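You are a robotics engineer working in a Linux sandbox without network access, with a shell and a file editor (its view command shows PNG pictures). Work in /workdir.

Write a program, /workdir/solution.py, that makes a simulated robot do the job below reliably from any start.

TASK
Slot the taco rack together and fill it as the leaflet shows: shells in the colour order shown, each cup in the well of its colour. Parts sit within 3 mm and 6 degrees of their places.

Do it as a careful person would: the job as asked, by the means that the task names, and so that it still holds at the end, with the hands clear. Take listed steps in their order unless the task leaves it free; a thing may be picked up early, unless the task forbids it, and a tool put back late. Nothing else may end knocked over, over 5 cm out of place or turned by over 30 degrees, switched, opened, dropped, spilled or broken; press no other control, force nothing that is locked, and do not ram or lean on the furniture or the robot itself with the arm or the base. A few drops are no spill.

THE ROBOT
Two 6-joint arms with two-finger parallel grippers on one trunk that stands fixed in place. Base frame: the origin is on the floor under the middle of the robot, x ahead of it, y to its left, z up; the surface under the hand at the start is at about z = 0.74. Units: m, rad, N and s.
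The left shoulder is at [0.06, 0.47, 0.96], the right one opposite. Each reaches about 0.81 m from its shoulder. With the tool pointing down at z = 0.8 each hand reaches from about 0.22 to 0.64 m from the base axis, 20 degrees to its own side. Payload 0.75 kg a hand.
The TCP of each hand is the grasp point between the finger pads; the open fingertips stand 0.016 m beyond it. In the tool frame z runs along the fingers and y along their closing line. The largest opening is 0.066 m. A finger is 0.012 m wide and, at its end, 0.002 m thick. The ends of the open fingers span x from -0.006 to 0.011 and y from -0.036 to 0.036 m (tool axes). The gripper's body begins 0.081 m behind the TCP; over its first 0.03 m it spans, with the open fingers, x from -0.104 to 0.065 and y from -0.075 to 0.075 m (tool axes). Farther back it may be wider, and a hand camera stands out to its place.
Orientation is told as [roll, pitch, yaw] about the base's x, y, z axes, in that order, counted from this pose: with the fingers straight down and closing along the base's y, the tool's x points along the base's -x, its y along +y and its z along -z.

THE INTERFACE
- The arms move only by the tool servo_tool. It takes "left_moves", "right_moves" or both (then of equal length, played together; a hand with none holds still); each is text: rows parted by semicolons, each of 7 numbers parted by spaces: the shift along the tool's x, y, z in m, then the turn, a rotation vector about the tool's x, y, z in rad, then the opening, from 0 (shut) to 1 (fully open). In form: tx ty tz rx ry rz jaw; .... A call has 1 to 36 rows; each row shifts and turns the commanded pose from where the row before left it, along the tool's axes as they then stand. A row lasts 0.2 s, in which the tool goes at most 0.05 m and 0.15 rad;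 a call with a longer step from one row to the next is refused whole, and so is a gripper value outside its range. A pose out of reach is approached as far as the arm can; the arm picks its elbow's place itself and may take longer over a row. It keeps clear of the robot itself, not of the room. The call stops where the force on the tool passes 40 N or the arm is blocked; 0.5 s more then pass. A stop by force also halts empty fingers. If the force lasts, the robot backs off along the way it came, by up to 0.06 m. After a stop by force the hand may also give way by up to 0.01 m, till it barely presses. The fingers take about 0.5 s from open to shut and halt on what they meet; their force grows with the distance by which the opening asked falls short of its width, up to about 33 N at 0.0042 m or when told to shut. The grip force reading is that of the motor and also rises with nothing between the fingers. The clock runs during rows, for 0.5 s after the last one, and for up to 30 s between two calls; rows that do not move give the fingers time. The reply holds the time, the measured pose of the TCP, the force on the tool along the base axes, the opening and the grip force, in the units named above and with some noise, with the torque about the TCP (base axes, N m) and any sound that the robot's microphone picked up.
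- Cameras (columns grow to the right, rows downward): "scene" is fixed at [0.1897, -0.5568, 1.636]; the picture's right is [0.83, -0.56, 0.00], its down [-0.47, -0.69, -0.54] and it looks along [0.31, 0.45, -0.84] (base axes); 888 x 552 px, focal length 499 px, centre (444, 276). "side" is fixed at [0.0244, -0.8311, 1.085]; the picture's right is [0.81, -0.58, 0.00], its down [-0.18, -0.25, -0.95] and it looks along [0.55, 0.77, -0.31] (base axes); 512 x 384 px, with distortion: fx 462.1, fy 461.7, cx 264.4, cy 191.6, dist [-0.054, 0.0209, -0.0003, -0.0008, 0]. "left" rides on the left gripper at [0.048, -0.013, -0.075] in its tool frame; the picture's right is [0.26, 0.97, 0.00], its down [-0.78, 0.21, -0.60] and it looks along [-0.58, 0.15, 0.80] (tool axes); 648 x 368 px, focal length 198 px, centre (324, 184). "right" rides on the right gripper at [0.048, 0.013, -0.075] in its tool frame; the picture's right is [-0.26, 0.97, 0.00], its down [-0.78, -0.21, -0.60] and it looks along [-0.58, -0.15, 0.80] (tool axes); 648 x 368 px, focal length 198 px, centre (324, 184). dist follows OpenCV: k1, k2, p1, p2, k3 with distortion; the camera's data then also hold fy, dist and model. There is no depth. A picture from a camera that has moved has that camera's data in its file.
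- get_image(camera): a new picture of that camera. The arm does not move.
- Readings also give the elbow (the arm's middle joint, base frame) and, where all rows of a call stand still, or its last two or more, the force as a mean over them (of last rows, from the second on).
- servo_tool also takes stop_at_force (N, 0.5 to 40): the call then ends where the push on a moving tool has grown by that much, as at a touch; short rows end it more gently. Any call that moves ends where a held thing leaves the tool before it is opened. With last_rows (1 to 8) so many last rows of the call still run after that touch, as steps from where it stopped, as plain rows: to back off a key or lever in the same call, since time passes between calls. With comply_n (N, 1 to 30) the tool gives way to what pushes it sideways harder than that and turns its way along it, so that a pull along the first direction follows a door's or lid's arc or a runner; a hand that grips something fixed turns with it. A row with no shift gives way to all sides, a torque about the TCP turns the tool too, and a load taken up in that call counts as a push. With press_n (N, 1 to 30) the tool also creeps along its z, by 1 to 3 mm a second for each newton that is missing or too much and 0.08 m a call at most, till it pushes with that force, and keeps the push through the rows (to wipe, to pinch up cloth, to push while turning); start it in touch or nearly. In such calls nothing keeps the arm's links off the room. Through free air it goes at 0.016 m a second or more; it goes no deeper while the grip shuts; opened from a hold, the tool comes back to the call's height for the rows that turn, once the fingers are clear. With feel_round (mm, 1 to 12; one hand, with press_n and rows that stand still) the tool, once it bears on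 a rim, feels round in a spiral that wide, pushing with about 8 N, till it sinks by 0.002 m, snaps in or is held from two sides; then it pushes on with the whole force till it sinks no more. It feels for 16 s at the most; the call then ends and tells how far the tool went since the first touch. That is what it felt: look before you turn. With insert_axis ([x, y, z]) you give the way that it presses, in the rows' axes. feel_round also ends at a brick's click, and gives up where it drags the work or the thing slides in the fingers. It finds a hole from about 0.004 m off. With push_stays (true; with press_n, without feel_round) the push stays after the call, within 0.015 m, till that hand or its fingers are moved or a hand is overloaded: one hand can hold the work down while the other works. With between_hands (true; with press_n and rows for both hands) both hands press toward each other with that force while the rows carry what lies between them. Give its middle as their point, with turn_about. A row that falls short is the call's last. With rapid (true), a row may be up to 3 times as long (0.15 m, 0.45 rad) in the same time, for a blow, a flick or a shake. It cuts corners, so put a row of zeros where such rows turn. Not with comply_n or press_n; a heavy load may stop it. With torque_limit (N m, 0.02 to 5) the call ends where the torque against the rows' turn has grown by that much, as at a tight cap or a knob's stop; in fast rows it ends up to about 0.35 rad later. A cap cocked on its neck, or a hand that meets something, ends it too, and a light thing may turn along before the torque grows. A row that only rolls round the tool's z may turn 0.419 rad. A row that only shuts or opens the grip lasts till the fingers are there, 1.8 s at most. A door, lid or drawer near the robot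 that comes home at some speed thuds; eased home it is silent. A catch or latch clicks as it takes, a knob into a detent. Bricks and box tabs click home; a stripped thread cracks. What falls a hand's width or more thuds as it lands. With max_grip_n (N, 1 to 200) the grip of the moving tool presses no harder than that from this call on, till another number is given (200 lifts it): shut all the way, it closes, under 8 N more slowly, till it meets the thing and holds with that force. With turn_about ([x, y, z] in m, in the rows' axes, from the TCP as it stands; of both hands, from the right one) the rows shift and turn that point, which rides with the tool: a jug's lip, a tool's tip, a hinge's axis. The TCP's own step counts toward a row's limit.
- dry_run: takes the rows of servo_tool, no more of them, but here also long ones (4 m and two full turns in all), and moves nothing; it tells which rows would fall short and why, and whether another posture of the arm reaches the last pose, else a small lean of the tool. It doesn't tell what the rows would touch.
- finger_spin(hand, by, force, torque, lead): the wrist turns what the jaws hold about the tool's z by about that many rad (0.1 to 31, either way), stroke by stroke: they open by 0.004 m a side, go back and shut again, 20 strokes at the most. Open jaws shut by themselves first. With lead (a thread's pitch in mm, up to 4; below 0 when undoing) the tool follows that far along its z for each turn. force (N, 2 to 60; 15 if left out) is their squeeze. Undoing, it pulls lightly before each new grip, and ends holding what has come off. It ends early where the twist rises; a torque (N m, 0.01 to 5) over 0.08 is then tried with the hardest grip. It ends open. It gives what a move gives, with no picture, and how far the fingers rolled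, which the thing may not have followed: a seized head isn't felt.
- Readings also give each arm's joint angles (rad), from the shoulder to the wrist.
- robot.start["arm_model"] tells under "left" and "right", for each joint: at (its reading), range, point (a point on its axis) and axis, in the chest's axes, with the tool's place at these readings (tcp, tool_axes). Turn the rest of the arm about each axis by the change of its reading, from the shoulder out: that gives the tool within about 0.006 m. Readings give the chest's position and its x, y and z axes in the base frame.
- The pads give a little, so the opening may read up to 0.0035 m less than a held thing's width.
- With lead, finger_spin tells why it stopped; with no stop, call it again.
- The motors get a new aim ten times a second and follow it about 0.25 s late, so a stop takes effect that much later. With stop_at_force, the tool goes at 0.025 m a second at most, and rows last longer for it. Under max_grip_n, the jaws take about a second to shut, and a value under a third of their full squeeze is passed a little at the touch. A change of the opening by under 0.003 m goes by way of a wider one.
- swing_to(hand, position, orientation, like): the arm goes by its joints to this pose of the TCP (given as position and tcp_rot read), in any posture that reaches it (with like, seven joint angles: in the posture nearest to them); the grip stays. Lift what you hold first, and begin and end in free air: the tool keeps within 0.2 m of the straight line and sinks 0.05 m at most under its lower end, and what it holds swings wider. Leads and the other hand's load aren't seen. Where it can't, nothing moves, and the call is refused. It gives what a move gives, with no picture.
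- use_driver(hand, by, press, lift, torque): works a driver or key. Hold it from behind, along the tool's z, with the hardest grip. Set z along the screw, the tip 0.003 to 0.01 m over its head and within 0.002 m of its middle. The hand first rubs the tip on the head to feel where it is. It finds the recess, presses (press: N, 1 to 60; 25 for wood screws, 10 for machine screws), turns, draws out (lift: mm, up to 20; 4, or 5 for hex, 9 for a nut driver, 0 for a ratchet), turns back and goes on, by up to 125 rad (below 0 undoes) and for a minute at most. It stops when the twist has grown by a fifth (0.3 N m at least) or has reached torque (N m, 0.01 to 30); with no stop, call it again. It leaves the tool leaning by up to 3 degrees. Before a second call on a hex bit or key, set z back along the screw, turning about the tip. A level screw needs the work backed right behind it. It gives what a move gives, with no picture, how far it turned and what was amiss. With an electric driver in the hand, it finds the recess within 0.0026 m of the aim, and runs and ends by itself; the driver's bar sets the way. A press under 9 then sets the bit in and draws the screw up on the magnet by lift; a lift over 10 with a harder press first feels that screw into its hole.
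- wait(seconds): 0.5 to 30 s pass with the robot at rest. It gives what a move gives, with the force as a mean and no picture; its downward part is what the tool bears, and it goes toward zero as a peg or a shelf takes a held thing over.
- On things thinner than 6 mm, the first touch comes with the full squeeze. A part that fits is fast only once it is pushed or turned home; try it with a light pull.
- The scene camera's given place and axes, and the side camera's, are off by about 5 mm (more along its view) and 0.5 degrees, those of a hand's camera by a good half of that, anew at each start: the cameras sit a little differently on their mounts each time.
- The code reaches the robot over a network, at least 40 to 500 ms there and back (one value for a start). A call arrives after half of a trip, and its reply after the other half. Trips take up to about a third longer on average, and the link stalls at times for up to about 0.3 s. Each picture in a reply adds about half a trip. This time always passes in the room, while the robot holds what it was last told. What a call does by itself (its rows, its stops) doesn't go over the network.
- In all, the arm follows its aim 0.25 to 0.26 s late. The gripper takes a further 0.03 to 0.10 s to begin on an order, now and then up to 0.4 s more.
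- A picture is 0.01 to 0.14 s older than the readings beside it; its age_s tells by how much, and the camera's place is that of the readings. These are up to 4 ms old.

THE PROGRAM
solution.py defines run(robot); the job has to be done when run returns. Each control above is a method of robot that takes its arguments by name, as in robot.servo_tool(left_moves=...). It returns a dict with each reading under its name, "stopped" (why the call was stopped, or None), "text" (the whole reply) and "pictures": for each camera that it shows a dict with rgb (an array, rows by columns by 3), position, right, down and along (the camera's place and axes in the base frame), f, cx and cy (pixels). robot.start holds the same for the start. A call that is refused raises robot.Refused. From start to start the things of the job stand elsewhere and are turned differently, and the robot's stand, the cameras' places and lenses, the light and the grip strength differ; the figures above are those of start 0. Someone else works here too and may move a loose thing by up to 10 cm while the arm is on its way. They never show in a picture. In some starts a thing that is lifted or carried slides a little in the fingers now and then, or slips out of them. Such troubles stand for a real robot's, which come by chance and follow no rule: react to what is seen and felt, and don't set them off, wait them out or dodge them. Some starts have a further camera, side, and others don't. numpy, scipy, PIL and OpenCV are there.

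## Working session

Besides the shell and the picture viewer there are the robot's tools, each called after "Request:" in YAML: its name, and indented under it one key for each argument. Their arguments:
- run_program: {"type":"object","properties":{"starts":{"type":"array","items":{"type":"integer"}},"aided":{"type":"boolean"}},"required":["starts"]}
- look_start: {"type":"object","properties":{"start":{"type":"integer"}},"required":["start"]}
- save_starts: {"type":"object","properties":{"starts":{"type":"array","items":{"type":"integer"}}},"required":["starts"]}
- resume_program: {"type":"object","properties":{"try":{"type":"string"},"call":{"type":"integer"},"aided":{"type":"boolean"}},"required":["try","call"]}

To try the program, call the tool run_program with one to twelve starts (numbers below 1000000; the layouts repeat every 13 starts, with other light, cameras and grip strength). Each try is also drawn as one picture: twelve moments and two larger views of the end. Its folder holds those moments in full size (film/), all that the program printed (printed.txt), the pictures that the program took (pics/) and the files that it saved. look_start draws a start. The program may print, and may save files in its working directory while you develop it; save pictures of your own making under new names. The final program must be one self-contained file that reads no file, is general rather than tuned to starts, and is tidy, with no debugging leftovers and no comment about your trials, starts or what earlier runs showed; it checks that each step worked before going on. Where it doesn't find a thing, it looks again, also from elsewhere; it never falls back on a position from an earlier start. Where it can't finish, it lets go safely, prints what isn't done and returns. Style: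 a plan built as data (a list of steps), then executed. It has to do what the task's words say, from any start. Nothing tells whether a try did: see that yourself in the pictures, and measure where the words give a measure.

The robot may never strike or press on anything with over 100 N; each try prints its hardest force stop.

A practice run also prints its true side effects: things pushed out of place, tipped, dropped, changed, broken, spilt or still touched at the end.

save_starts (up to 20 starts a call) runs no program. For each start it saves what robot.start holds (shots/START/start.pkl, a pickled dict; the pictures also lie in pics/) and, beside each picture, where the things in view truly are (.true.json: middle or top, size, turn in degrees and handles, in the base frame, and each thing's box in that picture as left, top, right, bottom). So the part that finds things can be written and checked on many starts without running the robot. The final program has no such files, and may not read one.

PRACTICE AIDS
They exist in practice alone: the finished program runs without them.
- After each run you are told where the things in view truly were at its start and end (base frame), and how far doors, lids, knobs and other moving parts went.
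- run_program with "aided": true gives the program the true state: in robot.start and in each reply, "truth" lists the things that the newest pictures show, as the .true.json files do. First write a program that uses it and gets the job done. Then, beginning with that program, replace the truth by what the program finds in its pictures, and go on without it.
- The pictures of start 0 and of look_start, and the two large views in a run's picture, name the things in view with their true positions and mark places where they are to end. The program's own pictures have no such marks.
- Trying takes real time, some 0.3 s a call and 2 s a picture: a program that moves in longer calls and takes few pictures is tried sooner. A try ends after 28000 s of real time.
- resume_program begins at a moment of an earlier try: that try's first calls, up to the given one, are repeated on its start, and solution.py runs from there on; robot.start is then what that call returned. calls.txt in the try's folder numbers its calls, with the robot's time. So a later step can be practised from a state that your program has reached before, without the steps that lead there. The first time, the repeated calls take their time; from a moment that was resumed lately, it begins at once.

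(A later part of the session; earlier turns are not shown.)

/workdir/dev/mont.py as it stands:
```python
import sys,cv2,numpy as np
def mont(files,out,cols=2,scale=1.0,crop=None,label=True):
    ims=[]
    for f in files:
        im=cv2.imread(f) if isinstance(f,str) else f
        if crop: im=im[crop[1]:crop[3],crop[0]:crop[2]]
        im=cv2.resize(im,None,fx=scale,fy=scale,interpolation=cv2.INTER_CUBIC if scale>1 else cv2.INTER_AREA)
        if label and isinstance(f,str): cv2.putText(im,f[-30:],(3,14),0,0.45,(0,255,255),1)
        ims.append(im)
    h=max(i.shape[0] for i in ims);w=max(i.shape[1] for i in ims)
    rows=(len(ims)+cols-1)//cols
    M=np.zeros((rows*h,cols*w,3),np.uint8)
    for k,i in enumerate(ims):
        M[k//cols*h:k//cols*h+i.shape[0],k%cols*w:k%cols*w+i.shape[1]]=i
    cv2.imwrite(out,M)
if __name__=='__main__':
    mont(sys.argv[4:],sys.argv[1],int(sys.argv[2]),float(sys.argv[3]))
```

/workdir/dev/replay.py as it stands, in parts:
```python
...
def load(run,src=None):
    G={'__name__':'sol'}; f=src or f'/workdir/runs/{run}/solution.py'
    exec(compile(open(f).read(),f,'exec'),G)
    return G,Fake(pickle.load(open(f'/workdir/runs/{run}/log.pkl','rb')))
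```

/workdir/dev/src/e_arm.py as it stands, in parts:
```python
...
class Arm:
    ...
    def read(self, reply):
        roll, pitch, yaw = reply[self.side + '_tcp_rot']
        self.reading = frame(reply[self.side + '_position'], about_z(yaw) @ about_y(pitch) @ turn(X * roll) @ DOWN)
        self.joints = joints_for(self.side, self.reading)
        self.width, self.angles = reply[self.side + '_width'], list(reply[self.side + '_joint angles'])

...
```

```bash
cd /workdir; cat dev/src/e_arm.py; cat dev/hook.py dev/replay.py
```

```text
# ---------------------------------------------------------------- the arms

SHOULDERS = {'left': np.array([0.06, 0.47, 0.96]), 'right': np.array([0.06, -0.47, 0.96])}
UPPER_ARM, FOREARM, HAND, CRANK = 0.30585, 0.300, 0.1997, 0.1962
JOINT_LOW = np.array([-2.9, -1.7, 0.1, -2.9, 0.15, -2.85])
JOINT_HIGH = np.array([2.9, 1.2, 3.0, 2.9, 2.12, 2.85])
REACH = 0.578
OPEN = 0.066
DOWN = np.diag([-1.0, 1.0, -1.0])
WIND_UP = np.array([5, 14, 8, 6, 6, 6]) * 1e-3
BIAS_LIMITS = np.array([0.015] * 3 + [0.03] * 3)
OFFSET_SIZES = np.array([0.02, 0.015, 0.015, 0.04, 0.04, 0.08])


class Trouble(Exception):
    """Something did not go as it should."""


def about_y(angle):
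    c, s = np.cos(angle), np.sin(angle)
    return np.array([[c, 0, s], [0, 1, 0], [-s, 0, c]])


def about_z(angle):
    c, s = np.cos(angle), np.sin(angle)
    return np.array([[c, -s, 0], [s, c, 0], [0, 0, 1]])


def tool_at(side, q):
    upper, fore = (about_z(q[0]) @ about_y(q[1] + bend) for bend in (CRANK, q[2]))
    hand = fore @ about_z(q[3]) @ about_y(q[4]) @ about_z(q[5])
    return frame(SHOULDERS[side] + UPPER_ARM * upper[:, 2] + FOREARM * fore[:, 2] + HAND * hand[:, 2], hand)


def wrist_of(side, tool):
    return tool[:3, 3] - HAND * tool[:3, 2] - SHOULDERS[side]


def joints_for(side, tool):
    wrist = wrist_of(side, tool)
    bend = np.arccos(np.clip((wrist @ wrist - UPPER_ARM ** 2 - FOREARM ** 2) / (2 * UPPER_ARM * FOREARM), -1, 1))
    swing = np.arctan2(wrist[1], wrist[0])
    lift = (np.arctan2(np.hypot(wrist[0], wrist[1]), wrist[2]) - CRANK
            - np.arctan2(FOREARM * np.sin(bend), UPPER_ARM + FOREARM * np.cos(bend)))
    hand = (about_z(swing) @ about_y(lift + bend + CRANK)).T @ tool[:3, :3]
    return np.array([swing, lift, bend + CRANK, np.arctan2(hand[1, 2], hand[0, 2]),
                     np.arccos(np.clip(hand[2, 2], -1, 1)), np.arctan2(hand[2, 1], -hand[2, 0])])


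def reachable(side, tool, reach=REACH):
    if norm(wrist_of(side, tool)) > reach:
        return False
    joints = joints_for(side, tool)
    return bool(((joints > JOINT_LOW) & (joints < JOINT_HIGH)).all())


def within_reach(side, tool):
    """The pose, drawn toward the shoulder as far as the arm's length asks."""
    wrist = wrist_of(side, tool)
    over = norm(wrist[:2]) - np.sqrt(max(REACH ** 2 - wrist[2] ** 2, 0))
    return frame(np.r_[-unit(wrist[:2]) * max(over, 0), 0]) @ tool


def strain(side, tool):
    """How awkward a pose is for the arm."""
    if not reachable(side, tool):
        return np.inf
    joints = joints_for(side, tool)
    return (excess(norm(wrist_of(side, tool)), REACH - 0.03, 0.015) + excess(abs(joints[3]), 1.3, 0.5)
            + excess(abs(joints[4] - 1.25), 0.6, 0.15) + excess(abs(joints[5]), 1.8, 0.5))


def lag(joints, way):
    """How far each joint's aim must lead it, against weight and friction, when it turns that way."""
    out = UPPER_ARM * np.sin(joints[1] + CRANK) + FOREARM * np.sin(joints[1] + joints[2])
    return (np.array([0, 1.5 - 43 * out, -4, 0, 0, 0]) + way * np.array([2, 2 + 27 * out, 6.7, 3.3, 3, 2])) * 1e-3


def pointing(position, heading, tilt=0.0):
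    """A tool pose with the camera behind it, looking along the heading, and the fingers tilted that way."""
    return frame(position, about_z(heading) @ about_y(-tilt) @ DOWN)


def twist_and_lean(side, tool):
    """The tool's turn about the vertical, counted round from the arm's bearing, and its lean within that."""
    rotation = tool[:3, :3] @ DOWN
    wrist = wrist_of(side, tool)
    bearing = np.arctan2(wrist[1], wrist[0])
    twist = bearing + wrap(np.arctan2(rotation[1, 0] - rotation[0, 1], rotation[0, 0] + rotation[1, 1]) - bearing)
    return np.r_[twist, turn_of(about_z(-twist) @ rotation)]


def shares(count):
    """Shares of a way that start and end gently."""
    return (1 - np.cos(np.pi * np.arange(1, count + 1) / count)) / 2


def line(start, end, pace=0.02):
    """Poses on the straight way between two, with at most about pace metres from one to the next."""
    step = gap(start, end)
    count = int(np.ceil(1.5 * max(norm(step[:3]), 0.3 * norm(step[3:]), 1e-6) / pace))
    return [nudged(start, step * share) for share in shares(count)]


def route(side, start, end, pace=0.03):
    """Poses on a way that stays within reach and unwinds the wrist; what is upright at both ends stays so."""
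    ends = np.array([np.r_[(wrist_of(side, tool) + SHOULDERS[side])[:2], tool[2, 3], twist_and_lean(side, tool)]
                     for tool in (start, end)])
    step = ends[1] - ends[0]
    length = max(norm(step[:3]), norm(end[:3, 3] - start[:3, 3]), 0.3 * norm(step[3:]), 1e-6)
    poses = []
    for share in shares(int(np.ceil(1.5 * length / pace))):
        x, y, z, twist, *lean = ends[0] + step * share
        rotation = about_z(twist) @ turn(lean) @ DOWN
        poses.append(within_reach(side, frame((x + HAND * rotation[0, 2], y + HAND * rotation[1, 2], z), rotation)))
    return poses


def drawn_mount(side):
    s = 1 if side == 'left' else -1
    return camera_pose({'position': (0.0482, -0.0126 * s, -0.0745), 'right': (0.2560 * s, 0.9667, 0),
                        'down': (-0.7757, 0.2053 * s, -0.5968), 'along': (-0.5769, 0.1528 * s, 0.8024)})


class Arm:
    """One arm with its camera. Poses are true ones: the offsets of the joints' readings are allowed for."""

    def __init__(self, robot, side):
        self.robot, self.side, self.sign = robot, side, 1 if side == 'left' else -1
        self.offsets, self.bias, self.way = np.zeros(6), np.zeros(6), np.zeros(6)
        self.mount, self.gain, self.jaw = drawn_mount(side), None, 1.0
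        self.lens = Picture(robot.start['pictures'][side], SAME)
        self.read(robot.start)
        self.lose_track()

    def read(self, reply):
        roll, pitch, yaw = reply[self.side + '_tcp_rot']
        self.reading = frame(reply[self.side + '_position'], about_z(yaw) @ about_y(pitch) @ turn(X * roll) @ DOWN)
        self.joints = joints_for(self.side, self.reading)
        self.width, self.angles = reply[self.side + '_width'], list(reply[self.side + '_joint angles'])

    def lose_track(self):
        """Go on from the measured pose, where the robot's commanded pose isn't known."""
        self.aim, self.goal, self.passed, self.on_track = self.reading, self.pose, self.joints, False

    def regain_track(self):
        """Make the commanded pose known again, by a swing on the spot in free air."""
        position = self.reading[:3, 3]
        self.read(self.robot.swing_to(hand=self.side, position=position.tolist(), orientation=[0, 0, 0],
                                      like=self.angles))
        self.aim, self.bias, self.on_track = frame(position, DOWN), np.zeros(6), True

    @property
    def pose(self):
        return tool_at(self.side, self.joints + self.offsets)

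    @property
    def bodies(self):
        return hand_bodies(self.width, self.pose)

    def send(self, aims):
        """Command the poses, one a row, and take the readings after them."""
        rows, last = [], self.aim
        for aim in aims:
            step = gap(last, aim)
            count = int(np.ceil(max(norm(step[:3]) / 0.048, norm(step[3:]) / 0.145, 1e-9)))
            for _ in range(count):
                local = (step.reshape(2, 3) @ last[:3, :3]).ravel() / count
                last = nudged(last, step / count)
                rows.append((' '.join(f'{value:.6f}' for value in (*local, self.jaw)), last))
        for first in range(0, len(rows), 36):
            texts, poses = zip(*rows[first:first + 36])
            reply = self.robot.servo_tool(**{self.side + '_moves': ';'.join(texts)})
            self.read(reply)
            self.aim = poses[-1]
            if reply['stopped'] or 'out of reach' in reply['text']:
                self.lose_track()
                raise Trouble(f'the {self.side} arm stopped: {reply["stopped"] or "out of reach"}')

    def follow(self, poses):
        """Go through the poses, leading each joint by its lag."""
        if not all(reachable(self.side, pose, REACH + 0.008) for pose in poses):
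            raise Trouble(f'the {self.side} arm cannot reach there')
        aims = []
        for pose in poses:
            wanted = joints_for(self.side, nudged(pose, self.bias)) - self.offsets
            moves = abs(wanted - self.passed) > 1.5e-3
            self.way = np.where(moves, np.sign(wanted - self.passed), self.way)
            self.passed = np.where(moves, wanted, self.passed)
            aims.append(tool_at(self.side, wanted + lag(wanted, self.way)))
        self.goal = poses[-1]
        self.send(aims)

    def shift(self, pose, pace=0.02):
        self.follow(line(self.goal, pose, pace))

    def settle(self, pose, tolerance, tries=5):
        """Bring the hand within the tolerance of a pose in free air, each joint set to carry on downward."""
        joints = joints_for(self.side, pose)
        wind_up = WIND_UP * np.where(joints_for(self.side, raised(pose, -0.01)) - joints < -1.5e-3, -1, 1)
        run_in = [tool_at(self.side, joints - wind_up * share) for share in (1, 1, 0.6, 0.3, 0.1, 0)]
        for attempt in range(tries):
            self.follow(line(self.goal, run_in[0], 0.012)[:-1] + run_in)
            miss = gap(self.pose, pose)
            if max(norm(miss[:3] * (1, 1, 0.4)), norm(miss[3:] * (0.05, 0.05, 0.12))) < tolerance * (1 + attempt / 5):
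                return
            self.bias = np.clip(self.bias + (0.8 if attempt == 0 else 0.55) * miss, -BIAS_LIMITS, BIAS_LIMITS)

    def set_jaws(self, width, wait=True):
        self.jaw = float(np.clip(width / OPEN, 0, 1))
        if wait:
            self.send([self.aim] * 2)

    def view_from(self, tool):
        return View(tool @ self.mount, self.lens.f, self.lens.centre, self.lens.size, pair(FINGERS, OPEN, tool))

    def look(self):
        reply = self.robot.get_image(camera=self.side)
        self.read(reply)
        data, camera = reply['pictures'][self.side], self.pose @ self.mount
        fingers = pair(FINGERS, self.width, self.pose)
        if self.gain is None:
            self.gain = Picture(data, camera, blockers=fingers).table_gain()
        return Picture(data, camera, self.gain, fingers)

    def wobble(self, pose, scale=1.0):
        """How far a pose that this hand's camera sees may be off through the hand's own pose."""
        return freedom(pose, self.pose, [0.7 * MM] * 3 + [0.25 * DEG] * 3) * scale


def find_mount(side, pictures, widths):
    """Where a camera truly sits on its hand, from the fingers in its pictures; also the share of edges that agree."""
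    drawn_at, rng, fits = drawn_mount(side), np.random.default_rng(0), []
    for picture in pictures:
        picture.pose, picture.blockers = drawn_at, []
    wide = freedom(SAME, drawn_at, [2.5 * MM] * 3 + [0.25 * DEG] * 3)
    for attempt in range(16):
        picture, edges = pictures[attempt % len(pictures)], pair(FINGER_EDGES, widths[attempt % len(pictures)])
        if attempt < 2:
            rough = search(picture, edges, SAME, wide, rng=rng, reaches=(8, 7, 6, 5, 4, 3, 2, 2))
        else:
            rough = search(picture, edges, nudged(SAME, wide @ rng.standard_normal(6)), wide / 2, rng=rng)
        pose, slack, supports = SAME, wide, []
        for picture, width in zip(pictures, widths):
            fit = refine(picture, pair(FINGER_EDGES, width), pose, slack, rough)
            pose, rough, slack = fit.pose, fit.pose, np.linalg.cholesky(fit.spread)
            supports.append(fit.support)
        fits.append((inverse(pose) @ drawn_at, np.mean(supports)))
        if fits[-1][1] > 0.8:
            break
    return max(fits, key=lambda fit: fit[1])


def find_offsets(sightings, board):
    """The offsets of both arms' joint readings, the board's pose, and the misfit of each sighting of it.

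    A sighting holds the side, the joint readings and the board's pose in the tool frame.
    """
    def unpack(values):
        offsets = dict(zip(SHOULDERS, values[:12].reshape(2, 6) * OFFSET_SIZES))
        return offsets, nudged(board, np.r_[values[12:14] * 12 * MM, 0, 0, 0, values[14] * 2 * DEG])

    def misfits(values):
        offsets, pose = unpack(values)
        return np.array([gap(tool_at(side, joints + offsets[side]), pose @ inverse(seen))
                         for side, joints, seen in sightings]) / ([0.6 * MM] * 3 + [0.2 * DEG] * 3)

    values = least_squares(lambda v: np.r_[misfits(v).ravel(), v], np.zeros(15), loss='soft_l1').x
    return (*unpack(values), np.sqrt((misfits(values) ** 2).mean(1)))


# ---------------------------------------------------------------- development harness
import pickle, time, traceback
np.set_printoptions(linewidth=220, suppress=True, precision=2)
LOG = []
NOTES = []
CALLS = [0]


def note(*a):
    NOTES.append('[%d] ' % CALLS[0] + ' '.join(('%.3f' % x) if isinstance(x, float) else str(x) for x in a))


class Spy:
    def __init__(s, robot):
        s.robot, s.start, s.Refused = robot, robot.start, robot.Refused
        LOG.append(('start', {}, robot.start))

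    def __getattr__(s, name):
        def call(**k):
            r = getattr(s.robot, name)(**k)
            CALLS[0] += 1
            LOG.append((name, k, r))
            return r
        return call


def tpose(t):
    y = t['yaw'] * DEG + (np.pi / 2 if t['name'] in ('cross foot', 'taco shell', 'slotted holder') else 0)
    return flat(t['centre'][0], t['centre'][1], t['foot_top_z'][0], y)


def true_poses(r, name):
    return [tpose(t) for t in r['truth'] if t['name'] == name]


def show(step):
    return 'mm %s deg %s' % (step[:3] * 1e3, step[3:] / DEG)


def run(robot):
    t = time.time()
    try:
        main(Spy(robot))
    except Exception:
        note(traceback.format_exc())
        print(traceback.format_exc()[-700:])
    note('wall %.0f cpu %.0f' % (time.time() - t, time.process_time()))
    print(NOTES[-1])
    pickle.dump(LOG, open('log.pkl', 'wb'))
    open('notes.txt', 'w').write('\n'.join(NOTES) + '\n')
import pickle,sys,os
class Fake:
    class Refused(Exception): pass
    def __init__(s,log): s.log=log; s.i=0; s.start=log[0][2]
    def __getattr__(s,name):
        def call(**k):
            s.i+=1
            if s.i>=len(s.log): raise SystemExit('log ended')
            if s.log[s.i][0]!=name: raise SystemExit(f'diverged at {s.i}: {name} vs {s.log[s.i][0]}')
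            return s.log[s.i][2]
        return call
def load(run,src=None):
    G={'__name__':'sol'}; f=src or f'/workdir/runs/{run}/solution.py'
    exec(compile(open(f).read(),f,'exec'),G)
    return G,Fake(pickle.load(open(f'/workdir/runs/{run}/log.pkl','rb')))
```

```bash
cd /workdir; cat dev/lib.py dev/e_common.py dev/e1.py dev/t14.py
```

```text
import glob,pickle,sys,time,json
sys.path.insert(0,'/workdir/dev')
for _f in sorted(glob.glob('/workdir/dev/src/*.py')): exec(compile(open(_f).read(),_f,'exec'))
from mont import mont
np.set_printoptions(linewidth=220,suppress=True,precision=2)
from scipy.spatial.transform import Rotation as Rot
def rpy(a): return Rot.from_euler('xyz',a).as_matrix()@np.diag([-1.,1,-1])
def overlay(pic,groups,k=2,crop=None,others=()):
    im=(np.clip(pic.rgb[...,::-1],0,1)**0.8*255).astype(np.uint8)
    im=cv2.resize(im,None,fx=k,fy=k,interpolation=cv2.INTER_CUBIC)
    for parts,pose,col in groups:
        m=visible_marks(pic,parts,pose,others)
        if len(m.point)==0: continue
        px,n=cast(pic,m,pose)
        for p,o in zip(px,m.outline): cv2.circle(im,(int((p[0]*k-.5)*16),int((p[1]*k-.5)*16)),12 if o else 8,col if o else (255,255,0),-1,cv2.LINE_AA,4)
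    if crop is not None: im=im[int(crop[1]*k):int(crop[3]*k),int(crop[0]*k):int(crop[2]*k)]
    return im
def mount_of(start,h):
    m=start['arm_model'][h]; u,_,v=np.linalg.svd(np.array(m['tool_axes']).T)
    return inverse(frame(start[h+'_position'],u@v))@camera_pose(start['pictures'][h])
def fingers(tool,w): return [(FINGERS[s],tool@frame((0,s*w/2,0))) for s in(1,-1)]
def tpose(t):
    n=t['name']; y=t['yaw']*DEG+(np.pi/2 if n in('cross foot','taco shell','slotted holder') else 0)
    return flat(t['centre'][0],t['centre'][1],t['foot_top_z'][0],y)
I4=np.eye(4)
def vpic(v): return Picture(v['data'],v['cam'],v['gain'],pair(FINGERS,v['width'],v['tool']))
from scipy.spatial import cKDTree
def shapefit(make,x0,views,psig,iters=(4,3,2,2,1.5,1.5),sig=2.0):
    """views: list of [pic,prior,slack,others,pose]"""
    x=np.array(x0,float); n=len(x)
    for reach in iters:
        sh=make(x); pert=[make(x+0.1*e) for e in np.eye(n)]; H=np.eye(n)/sig**2; g=(np.array(x0)-x)/sig**2; sup=[]
        for v in views:
            pic,prior,sl,others,pose=v
            f=refine(pic,[(sh,I4)],prior,sl,pose,others,(reach,reach)); v[4]=pose=f.pose; sup.append(f.support)
            m=visible_marks(pic,[(sh,I4)],pose,others,1.5)
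            if len(m.point)<8: continue
            A,o,w=edge_terms(pic,m,pose,reach); w=w/(1+(o/max(.6,reach/2.5))**2)**2
            J=[]
            for p in pert:
                k=cKDTree(np.c_[p.point,p.out*.002]).query(np.c_[m.point,m.out*.002])[1]; d=p.point[k]-m.point; t=unit(p.along[k]); d-=t*(d*t).sum(1,keepdims=True)
                J.append(((d@pose[:3,:3].T)*A[:,:3]).sum(1)/0.1)
            J=np.array(J).T; B=A@sl; K=np.linalg.inv((B.T*w)@B+np.eye(sl.shape[1])); C=(J.T*w)@B
            u=np.linalg.lstsq(sl,gap(pose,prior),rcond=None)[0]
            H+=(J.T*w)@J-C@K@C.T; g+=J.T@(w*o)-C@K@(B.T@(w*o)+u)
        x=x+np.linalg.solve(H,g); print(reach,x.round(2),'sup %.2f'%np.mean(sup))
    print('sd',np.sqrt(np.diag(np.linalg.inv(H))))
    return x
def scat(series,title='',size=(420,300),xr=None,yr=None):
    """series: list of (x,y,bgr,radius)"""
    im=np.full((size[1],size[0],3),255,np.uint8)
    xs=np.concatenate([np.ravel(s[0]) for s in series]); ys=np.concatenate([np.ravel(s[1]) for s in series])
    xr=xr or (xs.min(),xs.max()+1e-9); yr=yr or (ys.min(),ys.max()+1e-9)
    P=lambda x,y:(int(40+(x-xr[0])/(xr[1]-xr[0])*(size[0]-50)),int(size[1]-20-(y-yr[0])/(yr[1]-yr[0])*(size[1]-40)))
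    for y in np.linspace(*yr,7): cv2.line(im,P(xr[0],y),P(xr[1],y),(215,215,215)); cv2.putText(im,'%.3g'%y,(0,P(0,y)[1]),0,.35,(0,0,0))
    for x in np.linspace(*xr,5): cv2.putText(im,'%.3g'%x,(P(x,0)[0]-12,size[1]-4),0,.35,(0,0,0))
    for x,y,c,r in series:
        for a,b in zip(np.ravel(x),np.ravel(y)): cv2.circle(im,P(a,b),abs(r),c,-1 if r>0 else 1,cv2.LINE_AA)
    cv2.putText(im,title,(45,12),0,.45,(0,0,0)); return im
def truth_of(n):
    out={}
    for f in sorted(glob.glob(f'/workdir/shots/{n}/pics/*.true.json')):
        d=json.load(open(f)); d=[v for v in d.values() if isinstance(v,list)][0]
        for t in d: out[(t['name'],tuple(t['centre']))]=t
    return list(out.values())
def scene_of(n,cam='scene'):
    d=pickle.load(open(f'/workdir/shots/{n}/start.pkl','rb'))['pictures'][cam]
    return Picture(d,camera_pose(d),Picture(d,camera_pose(d)).table_gain())
def ortho(pic,img,z=.77,k=600):
    xs,ys=np.meshgrid(np.arange(.9,.1,-1/k),np.arange(.6,-.8,-1/k),indexing='ij')
    px=pic.project(np.dstack([xs,ys,xs*0+z]))
    return cv2.remap(img,(px-.5).astype(np.float32),None,cv2.INTER_LINEAR)


def park(arm):
    s = 1 if arm.side == 'left' else -1
    arm.travel(pointing((0.22, 0.42 * s, 1.0), 0))

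I4 = np.eye(4)

def calibrate(arms, board):
    sightings = []
    for arm in arms.values():
        s = 1 if arm.side == 'left' else -1
        arm.travel(pointing((0.26, 0.33 * s, 0.90), -s * 0.9))
        pictures, widths = [], []
        for w in (0.033, OPEN):
            arm.set_jaws(w); pictures.append(arm.look()); widths.append(arm.width)
        arm.mount, sup = find_mount(arm.side, pictures, widths)
        note('mount', sup, show(gap(drawn_mount(arm.side), arm.mount)))
        ends = sorted((carry(board, (x, 0, 0.018)) for x in (-0.11, 0.11)), key=lambda p: norm(p - SHOULDERS[arm.side]))
        for share, dist, tilt, side, twist in ((0.2, .2, 40, 0, 0), (0, .14, 15, -15, 35), (0.1, .16, 30, 15, -35), (0.7, .2, 45, 10, 25), (0.5, .15, 35, -15, -25)):
            p = ends[0] + (ends[1] - ends[0]) * share
            d = p - SHOULDERS[arm.side]
            for more in range(0, 40, 3):
                T = pointing(p, np.arctan2(d[1], d[0]), (tilt + more) * DEG) @ frame((0, 0, 0), turn(X * side * DEG) @ about_z(twist * DEG)) @ frame((-0.02, 0, -dist))
                T[2, 3] = max(T[2, 3], 0.87)
                if reachable(arm.side, T, 0.57): break
            arm.travel(T)
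            note('view err', show(gap(T, arm.tool)), arm.sag * 1e3, arm.play * 1e3)
            pic = arm.look()
            sl = freedom(board, arm.tool, [.008] * 3 + [3 * DEG] * 3)
            f = refine(pic, [(BOARD, I4)], board, sl, search(pic, [(BOARD, I4)], board, sl))
            note('view', f.support, f.count)
            if f.support > 0.6: sightings.append((arm.side, arm.joints, inverse(arm.tool) @ f.pose))
        park(arm)
    offsets, board2, mis = find_offsets(sightings, board)
    note('offsets', offsets['left'] * 1e3, offsets['right'] * 1e3, mis, show(gap(board, board2)))
    for arm in arms.values():
        arm.offsets = offsets[arm.side]; arm.goal = arm.tool
    return board2

def wobble(pose, arm, k=1):
    return freedom(pose, arm.tool, [0.7 * MM * k] * 3 + [0.25 * DEG * k] * 3)

def loc(arm, pic, shape, pose, sizes, others=(), rough=True):
    sl = np.c_[freedom(pose, pose, sizes), wobble(pose, arm)]
    st = search(pic, [(shape, I4)], pose, sl, others) if rough else None
    f = refine(pic, [(shape, I4)], pose, sl, st, others)
    note('  loc sup', f.support, f.count, show(gap(I4, inverse(pose) @ f.pose)))
    return f

def inhand(arm, pic, shape, held, tag=''):
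    pose = arm.tool @ held
    pivot = frame(carry(arm.tool, (0.003, 0, 0.012)), pose[:3, :3])
    sl = freedom(pose, pivot, [3 * MM, 0.3 * MM, 3 * MM, 2 * DEG, 3 * DEG, 0.7 * DEG])
    f = refine(pic, [(shape, I4)], pose, sl, search(pic, [(shape, I4)], pose, sl))
    note('  hand', tag, f.support, f.count, show(gap(I4, inverse(pose) @ f.pose)))
    return inverse(arm.tool) @ f.pose

def main(robot):
    arms = {s: Arm(robot, s) for s in SHOULDERS}
    L, R = arms['left'], arms['right']
    for a in arms.values(): park(a)
    tr = robot.get_image(camera='scene')
    board = calibrate(arms, true_poses(tr, 'taco board')[0])
    H = true_poses(tr, 'slotted holder')[0]
    feet = sorted(true_poses(tr, 'cross foot'), key=lambda p: p[1, 3]); rails = sorted(true_poses(tr, 'notched rail'), key=lambda p: p[1, 3])
    stock = [(FOOT, p) for p in feet] + [(RAIL, p) for p in rails]
    places = [flat(SLOTS[0], 0, 0.008, -np.pi / 2), flat(SLOTS[1], 0, 0.008, -np.pi / 2), flat(-0.036, -0.0305, 0.018, 0), flat(-0.036, 0.0305, 0.018, 0)]
    done = []
    for k, tilt in enumerate((0, 35, 20, 20)):
        shape, pose = stock[k]; others = stock[k + 1:] + [(HOLDER, H)]
        if pose[0, 0] < 0: pose = pose @ flat(0, 0, 0, np.pi)
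        grip = pointing((0, 0, 0.026), 0, tilt * DEG) @ frame((-0.003, 0, -0.0145))
        L.set_jaws(0.034)
        L.travel(raised(pose @ grip, 0.09)); L.shift(raised(pose @ grip, 0.045))
        pose = loc(L, L.look(), shape, pose, [4 * MM, 3 * MM, .5 * MM, 1 * DEG, .3 * DEG, 1.5 * DEG], others).pose
        L.shift(pose @ grip); L.settle(pose @ grip)
        note('at grip', show(gap(pose @ grip, L.tool)))
        pose = loc(L, L.look(), shape, pose, [1 * MM, 1 * MM, .5 * MM, 1 * DEG, .3 * DEG, .5 * DEG], others, False).pose
        L.settle(pose @ grip, 0.7 * MM)
        note('at grip', show(gap(pose @ grip, L.tool)))
        held = inverse(L.tool) @ pose
        L.set_jaws(0); note('shut', L.width, show(gap(pose @ grip, L.tool)))
        L.shift(raised(L.goal, 0.03), 0.008, False); L.shift(raised(L.goal, 0.07))
        held = inhand(L, L.look(), shape, held, 'lifted')
        if k in (0, 2):
            showat = flat(0.33, 0.03, 0.88, 0)
            L.travel(showat @ inverse(held))
            for dx in ((0,) if k == 0 else (-0.07, 0, 0.07)):
                R.travel(pointing((0.33 + dx, -0.03, 0.90), np.pi / 2, 65 * DEG))
                note('face-on', k); R.look()
            park(R)
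        target = board @ places[k]
        L.travel(raised(target @ inverse(held), 0.09))
        hover = 0.016 if k < 2 else 0.037
        L.shift(raised(target @ inverse(held), hover + .004))
        for i in range(2):
            pic = L.look(); held = inhand(L, pic, shape, held)
            board = loc(L, pic, BOARD, board, [3 * MM, 3 * MM, 0, 0, 0, 1 * DEG], [(shape, L.tool @ held)] + [(s, board @ p) for s, p in done], i == 0).pose
            target = board @ places[k]
            goal = raised(target @ inverse(held), hover)
            for j in range(5):
                L.follow([goal]); e = gap(I4, inverse(target) @ L.tool @ held)
                note('  settle', show(e), 'dq', (joints_for('left', goal) - L.offsets - L.joints) * 1e3, L.sag * 1e3, L.play * 1e3)
                if abs(e[1]) < .3 * MM and abs(e[0]) < .5 * MM and abs(e[5]) < .15 * DEG: break
        for h in np.arange(hover - 0.004, -0.0061, -0.003):
            L.follow([raised(target @ inverse(held), h + .0015), raised(target @ inverse(held), h)], False)
            note('down', h * 1e3, show(gap(I4, inverse(target) @ L.tool @ held)), L.force)
        pic = L.look(); held2 = inhand(L, pic, shape, held, 'pressed')
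        for dx, dy in ((0, 1), (0, -1), (1.5, 0), (-1.5, 0), (0, 2), (0, -2), (0, 0)):
            e = gap(I4, inverse(target) @ L.tool @ held)
            if e[2] < 0.002: break
            L.follow(line(L.goal, raised(target @ frame((dx * MM, dy * MM, 0)) @ inverse(held), min(0, e[2] - .006)), .001), False)
            note('wiggle', dx, dy, show(gap(I4, inverse(target) @ L.tool @ held)), L.force)
        pic = L.look(); held2 = inhand(L, pic, shape, held, 'end')
        L.goal = L.tool; L.follow([L.goal], False)
        L.set_jaws(0.025); L.shift(raised(L.goal, 0.05)); L.set_jaws(OPEN)
        pic = L.look()
        board = loc(L, pic, BOARD, board, [3 * MM, 3 * MM, 0, 0, 0, 1 * DEG], [(shape, target)] + [(s, board @ p) for s, p in done]).pose
        loc(L, pic, shape, board @ places[k], [2 * MM, 2 * MM, 5 * MM, 2 * DEG, 2 * DEG, 1 * DEG], [(s, board @ p) for s, p in done] + [(BOARD, board)])
        note([(t['name'], t['centre'], t['yaw'], t['tilt']) for t in LOG[-1][2]['truth'] if t['name'] in ('cross foot', 'notched rail', 'taco board')])
        done.append((shape, places[k]))
        L.shift(raised(L.goal, 0.04))
    park(L)
exec(open('/workdir/dev/lib.py').read())
Ls=pickle.load(open('dev/layouts.pkl','rb'))
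def grid(x0,x1,y0,y1,s=.006): return np.dstack(np.meshgrid(np.arange(x0,x1,s),np.arange(y0,y1,s))).reshape(-1,2)
R=grid(.17,.86,-.62,.5); up=frame((0,0,TABLE))
G=[(s,frame((0,y,.006))) for s,y in((FOOT,-.0525),(FOOT,-.0175),(RAIL,.0175),(RAIL,.0525))]
K=[('taco board',[(BOARD,I4)],2*np.pi,('red',(.1285,.035,.015)),1),('slotted holder',G,2*np.pi,('orange',(0,-.0175,.04)),1),
 ('taco shell',[(make_shell('yellow'),I4)],np.pi,('yellow',(0,0,.03)),2),('taco shell',[(make_shell('purple'),I4)],np.pi,('purple',(0,0,.03)),2),
 ('salsa cup',[(make_cup('red'),I4)],.01,('red',(0,0,.035)),1),('guacamole cup',[(make_cup('green'),I4)],.01,('green',(0,0,.035)),1)]
pics=[]
for a in sys.argv[1:]:
    if a.isdigit(): pics.append((int(a),scene_of(int(a))))
    else:
        d=json.load(open(a[:-3]+'json')); d['rgb']=cv2.imread(a)[...,::-1]
        pics.append((int(a.split('start')[1].split('/')[0]),Picture(d,camera_pose(d),Picture(d,camera_pose(d)).table_gain())))
for n,pic in pics:
    t0=time.time(); out=[]
    for name,parts,period,key,cnt in K:
        F=spot(pic,parts,[(up,period)],key,R,[(HOLDER,I4)][:0],cnt+2); o=''
        for f in F:
            e=min([(norm(tpose(t)[:2,3]-f.pose[:2,3]),abs(wrap(yaw_of(tpose(t))-yaw_of(f.pose),period))) for t in Ls[n%13] if t['name']==name])
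            o+=' %s%.2f/%d'%('*' if e[0]<.025 and e[1]<.2 else '',f.support,100*likeness(pic,parts,f.pose))
        out.append(key[0][0]+':'+o)
    print(n,' | '.join(out),'%.0fs'%(time.time()-t0))
```

View /workdir/start0/pics/000_scene.png

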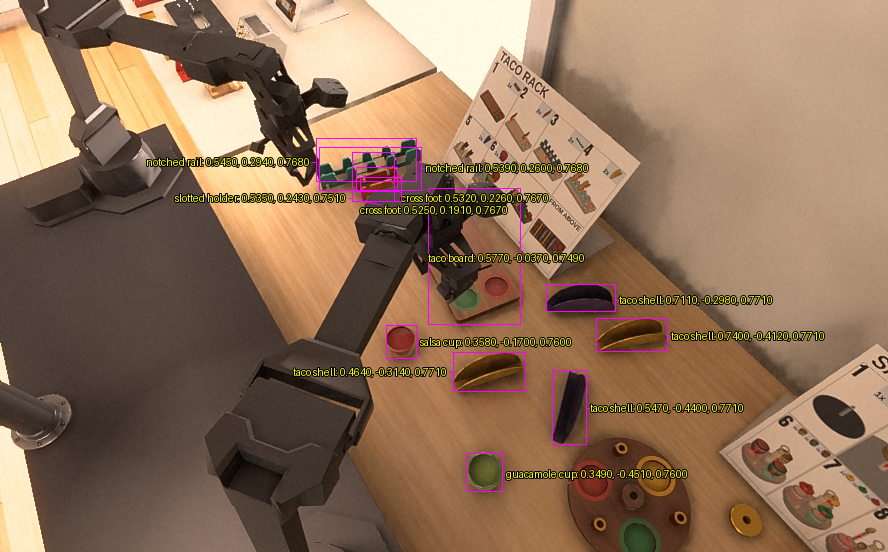

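```bash
cd /workdir; sed -i '/^    def look(self):/,/^        data, camera/{/self.read(reply)/d}' dev/src/e_arm.py; sed -i '/^import copy$/d' dev/src/a_geo.py; sed -n '/def look/,/return Picture/p' dev/src/e_arm.py; python - <<'E'
exec(open('/workdir/dev/lib.py').read())
Ls=pickle.load(open('dev/layouts.pkl','rb'))
for n in range(13):
    print('L',n)
    s=''
    for t in Ls[n]:
        if t['name'] in('cross foot','notched rail'): continue
        s+='%s(%.3f %.3f %d) '%(t['name'][:9],*t['centre'][:2],t['yaw'])
    print(s)
print(Ls[0][0])
E
ls runs/007_start7; head -c 1500 runs/007_start7/printed.txt; cat runs/007_start7/notes.txt | tail -60
```

```text
    def look(self):
        reply = self.robot.get_image(camera=self.side)
        data, camera = reply['pictures'][self.side], self.pose @ self.mount
        fingers = pair(FINGERS, self.width, self.pose)
        if self.gain is None:
            self.gain = Picture(data, camera, blockers=fingers).table_gain()
        return Picture(data, camera, self.gain, fingers)
L 0
taco boar(0.577 -0.037 -100) taco shel(0.740 -0.412 66) taco shel(0.711 -0.298 -123) taco shel(0.464 -0.314 74) taco shel(0.547 -0.440 125) guacamole(0.349 -0.451 -95) salsa cup(0.358 -0.170 -60) slotted h(0.535 0.243 -101) 
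L 1
taco boar(0.622 -0.109 -90) taco shel(0.678 -0.427 87) taco shel(0.433 -0.491 -112) taco shel(0.292 -0.117 -160) taco shel(0.410 -0.331 -169) guacamole(0.572 -0.340 -62) salsa cup(0.467 0.027 -112) slotted h(0.572 0.181 -95) 
L 2
taco boar(0.634 -0.090 -91) taco shel(0.700 -0.462 -66) taco shel(0.634 -0.345 -102) taco shel(0.477 -0.293 37) taco shel(0.492 -0.453 37) guacamole(0.460 0.053 -24) salsa cup(0.479 -0.097 -12) crank(0.430 0.718 -90) crank hol(0.410 0.745 -90) roaster u(0.365 0.857 -90) mesh drum(0.570 0.807 -90) slotted h(0.583 0.224 -102) 
L 3
taco boar(0.593 -0.040 -99) taco shel(0.789 -0.425 135) taco shel(0.733 -0.286 -83) taco shel(0.535 -0.291 -86) taco shel(0.428 -0.403 66) guacamole(0.363 -0.121 -16) salsa cup(0.416 0.005 52) slotted h(0.527 0.237 -65) carousel (0.505 -0.860 -90) turntable(0.525 -0.615 -90) salsa pot(0.445 -1.000 0) pot lid(0.545 -1.000 0) 
L 4
taco boar(0.594 -0.055 85) taco shel(0.401 -0.274 -179) taco shel(0.645 -0.378 -108) taco shel(0.328 -0.058 -169) taco shel(0.599 -0.285 -86) guacamole(0.442 0.106 164) salsa cup(0.439 -0.103 -33) slotted h(0.463 0.258 -110) turntable(0.525 -0.615 -90) 
L 5
taco boar(0.543 -0.087 -77) taco shel(0.688 -0.524 176) taco shel(0.728 -0.364 -96) taco shel(0.578 -0.451 -109) taco shel(0.394 -0.393 38) guacamole(0.332 -0.160 -108) salsa cup(0.353 -0.068 -55) slotted h(0.551 0.202 -89) taco rack(0.790 -0.089 -95) turntable(0.525 -0.665 -90) carousel (0.505 -0.910 -90) salsa pot(0.445 -1.050 0) 
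L 6
taco boar(0.527 -0.012 -89) taco shel(0.540 -0.362 83) taco shel(0.714 -0.289 3) taco shel(0.516 -0.245 -91) taco shel(0.326 -0.121 71) guacamole(0.365 0.043 114) salsa cup(0.396 0.277 75) slotted h(0.553 0.362 -90) 
L 7
taco boar(0.430 0.017 6) taco shel(0.628 -0.449 63) taco shel(0.673 -0.290 87) taco shel(0.502 -0.281 92) taco shel(0.426 -0.408 -123) guacamole(0.497 -0.199 -17) salsa cup(0.339 -0.226 157) slotted h(0.429 0.248 -78) taco rack(0.764 -0.008 -100) 
L 8
taco boar(0.583 -0.089 -98) taco shel(0.671 -0.513 10) taco shel(0.669 -0.351 87) taco shel(0.475 -0.349 -93) taco shel(0.318 -0.392 15) guacamole(0.415 -0.260 62) salsa cup(0.384 -0.040 123) slotted h(0.509 0.220 -58) 
L 9
taco boar(0.590 -0.060 -82) taco shel(0.702 -0.399 -67) taco shel(0.626 -0.293 -94) taco shel(0.317 -0.073 7) taco shel(0.454 -0.424 71) guacamole(0.436 -0.245 70) salsa cup(0.435 0.127 74) slotted h(0.509 0.273 -107) 
L 10
taco boar(0.548 -0.047 -92) taco shel(0.589 -0.429 -169) taco shel(0.684 -0.307 89) taco shel(0.349 -0.391 -169) taco shel(0.348 -0.198 68) guacamole(0.446 -0.340 2) salsa cup(0.395 -0.007 -53) slotted h(0.431 0.258 -63) 
L 11
taco boar(0.600 0.082 -70) taco shel(0.605 -0.277 -36) taco shel(0.630 -0.158 -98) taco shel(0.324 -0.040 -106) taco shel(0.436 -0.298 55) guacamole(0.365 0.103 -130) salsa cup(0.511 -0.152 -11) slotted h(0.503 0.368 -92) 
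L 12
taco boar(0.600 -0.078 -86) taco shel(0.620 -0.465 -107) taco shel(0.655 -0.338 48) taco shel(0.359 -0.293 93) taco shel(0.502 -0.341 -171) guacamole(0.402 -0.155 -116) salsa cup(0.451 -0.018 68) slotted h(0.521 0.222 -57) turntable(0.525 -0.615 -90) 
{'name': 'taco board', 'centre': [0.577, -0.037, 0.749], 'size': [0.34, 0.146, 0.018], 'yaw': -100.0, 'tilt': 0, 'foot_top_z': [0.74, 0.758], 'box': [208, 175, 305, 243]}
calls.txt
film
film.png
log.pkl
notes.txt
pics
printed.txt
solution.py
[245] wall 812 cpu 10
[168]   loc sup 0.992 125 mm [ 0.53 -0.09 -0.02] deg [-0.01 -0.03 -0.  ]
[169]   settle mm [-0.33 -1.03 40.53] deg [-0.23  0.02 -0.11] dq [ 0.58  4.84  2.85  2.61 -3.44 -3.02] [ -1.58 -16.93  16.68   6.84 -10.16  -3.61] [ 2.14 14.41  3.87  9.06  2.61  1.17]
[170]   settle mm [-0.04  0.01 38.05] deg [-0.09 -0.21 -0.06] dq [ 1.34  4.22 -5.32 -3.57  3.56  2.31] [ -1.58 -14.61  13.75   4.88  -8.2   -2.34] [ 2.14 15.47  2.67  8.17  1.83  1.17]
[171] down 33.000 mm [-0.59  0.23 33.19] deg [ 0.04  0.03 -0.11] [-1.7  4.  -1.3]
[172] down 30.000 mm [ 1.12  0.47 29.41] deg [ 0.31 -0.35 -0.21] [0.4 0.7 0. ]
[173] down 27.000 mm [-1.55  0.34 26.35] deg [ 0.24  0.27 -0.09] [-0.8  2.7 -0.3]
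[174] down 24.000 mm [ 0.76  0.82 24.13] deg [ 0.3  -0.3  -0.36] [-0.2 -0.8 -0.4]
[175] down 21.000 mm [ 0.19 -0.58 19.94] deg [-0.01  0.06 -0.15] [ 2.3 -2.9 -0.3]
[176] down 18.000 mm [ 0.32  1.17 15.2 ] deg [ 0.57 -0.29 -0.48] [ 2.7 -2.9 -0.4]
[177] down 15.000 mm [-0.16  0.06 14.87] deg [ 0.06 -0.01  0.  ] [ 0.3  1.5 -1.6]
[178] down 12.000 mm [ 1.43 -0.   13.46] deg [ 0.03 -0.25 -0.12] [ 1.1 -1.2  0.8]
[179] down 9.000 mm [ 0.91  0.67 12.07] deg [ 0.07 -0.13 -0.21] [-2.1  3.8  0.3]
[180] down 6.000 mm [0.21 0.12 7.1 ] deg [ 0.05 -0.02 -0.37] [ 1.3 -1.2  0.2]
[181] down 3.000 mm [0.73 0.39 3.61] deg [ 0.18 -0.24 -0.56] [-1.7  3.1 -1.2]
[182] down 0.000 mm [ 1.35 -0.87  3.69] deg [-0.09 -0.27 -0.58] [-0.8  0.2  0.4]
[183] down -3.000 mm [ 0.94 -0.59  1.92] deg [ 0.17 -0.13 -0.56] [-1.8  4.1  2.2]
[184] down -6.000 mm [ 1.37 -0.99  1.61] deg [ 0.23 -0.71 -0.84] [-1.7  2.8  6.2]
[185]   hand pressed 0.474 46 mm [ 0.51  0.14 -0.24] deg [ 0.51 -1.92 -0.27]
[186]   hand end 0.474 46 mm [ 0.43  0.2  -0.31] deg [ 0.62 -1.79 -0.3 ]
[191]   loc sup 0.975 235 mm [ 0.16 -0.35 -0.1 ] deg [-0.04 -0.05 -0.03]
[191]   loc sup 0.777 122 mm [ 0.99 -1.15 -0.13] deg [-1.73  0.56  0.18]
[191] [('taco board', [0.431, 0.016, 0.749], 6.0, 0), ('cross foot', [0.508, 0.024, 0.772], -174.0, 0), ('notched rail', [0.417, 0.3, 0.768], 13.0, 0), ('cross foot', [0.283, 0.0, 0.772], -174.0, 0), ('notched rail', [0.399, -0.018, 0.78], 6.0, 2)]
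[196]   loc sup 0.798 91 mm [-7.94  4.69 -0.32] deg [0.52 0.04 0.83]
[201] at grip mm [-1.04  0.29 -0.62] deg [ 0.33  0.18 -0.14]
[202]   loc sup 0.804 123 mm [-0.74 -0.05  0.06] deg [-0.18 -0.08  0.07]
[206] at grip mm [0.5  0.09 0.57] deg [-0.14 -0.32  0.53]
[207] shut 0.004 mm [-0.49 -0.2   0.26] deg [ 0.05  0.1  -0.04]
[210]   hand lifted 0.490 48 mm [0.99 1.41 0.96] deg [ 2.66 -1.42 -0.46]
[213]   hand  0.515 51 mm [ 0.87 -0.03  0.81] deg [-0.04 -1.13 -0.02]
[213]   loc sup 0.991 110 mm [-0.41  0.32  0.37] deg [-0.03  0.04  0.07]
[214]   settle mm [ 1.49  3.31 36.19] deg [0.46 0.19 0.23] dq [-4.92 -0.22 -1.62  1.16 -6.19 -3.4 ] [ 1.54 -4.22  2.68  2.05 -6.64  2.47] [3.03 9.17 7.66 5.92 5.3  6.78]
[215]   settle mm [ 0.88 -1.73 37.89] deg [-0.36 -0.27 -0.11] dq [ 0.59  0.72  0.65 -3.06  6.15  1.88] [ 1.87 -4.22  3.04  0.37 -3.26  3.51] [2.89 9.17 7.5  5.15 3.76 6.31]
[216]   settle mm [-0.8  -0.46 36.84] deg [-0.02  0.07 -0.1 ] dq [ 1.3  -0.11 -0.11  1.57  0.35 -1.16] [ 1.87 -4.28  3.04  1.23 -3.07  2.87] [2.89 9.15 7.5  4.76 3.84 6.02]
[217]   settle mm [ 0.77  0.46 36.74] deg [-0.03  0.07 -0.05] dq [-2.31  0.11 -0.89  1.93  1.68 -3.68] [ 0.6  -4.28  3.04  2.29 -3.07  0.84] [2.31 9.15 7.5  5.25 3.84 6.95]
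[218]   settle mm [ 0.74  0.35 36.24] deg [-0.03 -0.24  0.17] dq [ 0.37 -0.45 -3.02 -6.11  3.9   7.69] [ 0.8  -4.28  1.39 -1.07 -0.92  5.07] [2.22 9.15 8.25 3.72 4.82 5.02]
[219]   hand  0.505 50 mm [ 0.4  -0.05  0.68] deg [ 0.1  -0.64 -0.11]
[219]   loc sup 1.000 108 mm [-0.18  0.12 -0.13] deg [ 0.02 -0.01  0.06]
[220]   settle mm [-1.79 -0.1  37.68] deg [ 0.05  0.34 -0.37] dq [  0.76   2.53  -0.8    7.96  -2.55 -10.4 ] [ 1.22 -2.88  0.94  3.31 -2.33 -0.64] [2.41 9.78 8.45 1.73 4.18 2.42]
[221]   settle mm [ 0.52 -0.43 36.96] deg [-0.09 -0.17  0.21] dq [ 0.79 -0.82  0.65 -3.7   1.26  6.7 ] [ 1.66 -3.33  1.3   1.28 -1.63  3.04] [2.6  9.57 8.29 1.67 3.87 1.17]
[222]   settle mm [ 0.35 -0.   36.98] deg [ 0.11 -0.08 -0.02] dq [ 0.45 -1.31  2.12 -2.   -2.17  0.49] [ 1.9  -4.05  1.3   0.18 -2.82  3.31] [2.72 9.9  8.29 2.17 3.32 1.29]
[223] down 33.000 mm [-0.72 -0.07 33.3 ] deg [-0.02  0.07 -0.15] [ 1.9 -2.1  0.5]
[224] down 30.000 mm [-0.23  1.2  30.13] deg [ 0.1   0.02 -0.1 ] [-0.1 -1.6 -0.5]
[225] down 27.000 mm [-0.14  0.71 27.35] deg [ 0.1   0.01 -0.04] [ 1.1 -1.7 -0.4]
[226] down 24.000 mm [-0.51  0.4  24.66] deg [ 0.   -0.02 -0.06] [-1.1  2.1  0.9]
[227] down 21.000 mm [ 0.05 -0.42 21.49] deg [ 0.09  0.05 -0.25] [ 0.4 -0.6  0.1]
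[228] down 18.000 mm [ 0.2  -0.26 18.31] deg [ 0.08  0.17 -0.42] [ 0.2 -0.5  1.4]
[229] down 15.000 mm [-0.03 -0.24 14.55] deg [ 0.27 -0.01 -0.41] [-0.8  1.8  0. ]
[230] down 12.000 mm [ 0.2   0.53 12.06] deg [ 0.22 -0.02 -0.36] [ 0.7  0.6 -0.1]
[231] down 9.000 mm [ 0.09  0.46 10.06] deg [ 0.1   0.02 -0.56] [ 0.6 -0.1 -0.2]
[232] down 6.000 mm [ 0.69 -0.68  7.77] deg [ 0.11 -0.1  -0.55] [1.1 0.8 0.2]
[233] down 3.000 mm [0.15 0.16 4.9 ] deg [ 0.06 -0.01 -0.39] [0.8 0.8 0.6]
[234] down 0.000 mm [ 0.17 -0.46  2.8 ] deg [ 0.01 -0.08 -0.57] [-2.   2.6  1.8]
[235] down -3.000 mm [ 0.64 -0.71  1.02] deg [ 0.13 -0.19 -0.65] [-1.1  2.2  6. ]
[236] down -6.000 mm [ 1.46 -1.35  1.29] deg [-0.09 -0.26 -0.83] [-2.3  5.5  7.2]
[237]   hand pressed 0.495 48 mm [-0.12  0.21 -0.46] deg [ 0.45 -0.91 -0.1 ]
[238]   hand end 0.495 49 mm [-0.27  0.23 -0.74] deg [ 0.45 -0.64 -0.11]
[243]   loc sup 0.975 196 mm [ 0.48 -0.23  0.08] deg [-0.01 -0.01 -0.16]
[243]   loc sup 0.776 121 mm [ 1.02 -2.11 -0.05] deg [-2.66  0.67  0.26]
[243] [('taco board', [0.431, 0.016, 0.749], 6.0, 0), ('cross foot', [0.508, 0.024, 0.772], -174.0, 0), ('notched rail', [0.393, 0.041, 0.78], 6.0, 3), ('cross foot', [0.283, 0.0, 0.772], -174.0, 0), ('notched rail', [0.398, -0.018, 0.78], 6.0, 0)]
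[245] wall 812 cpu 10
```

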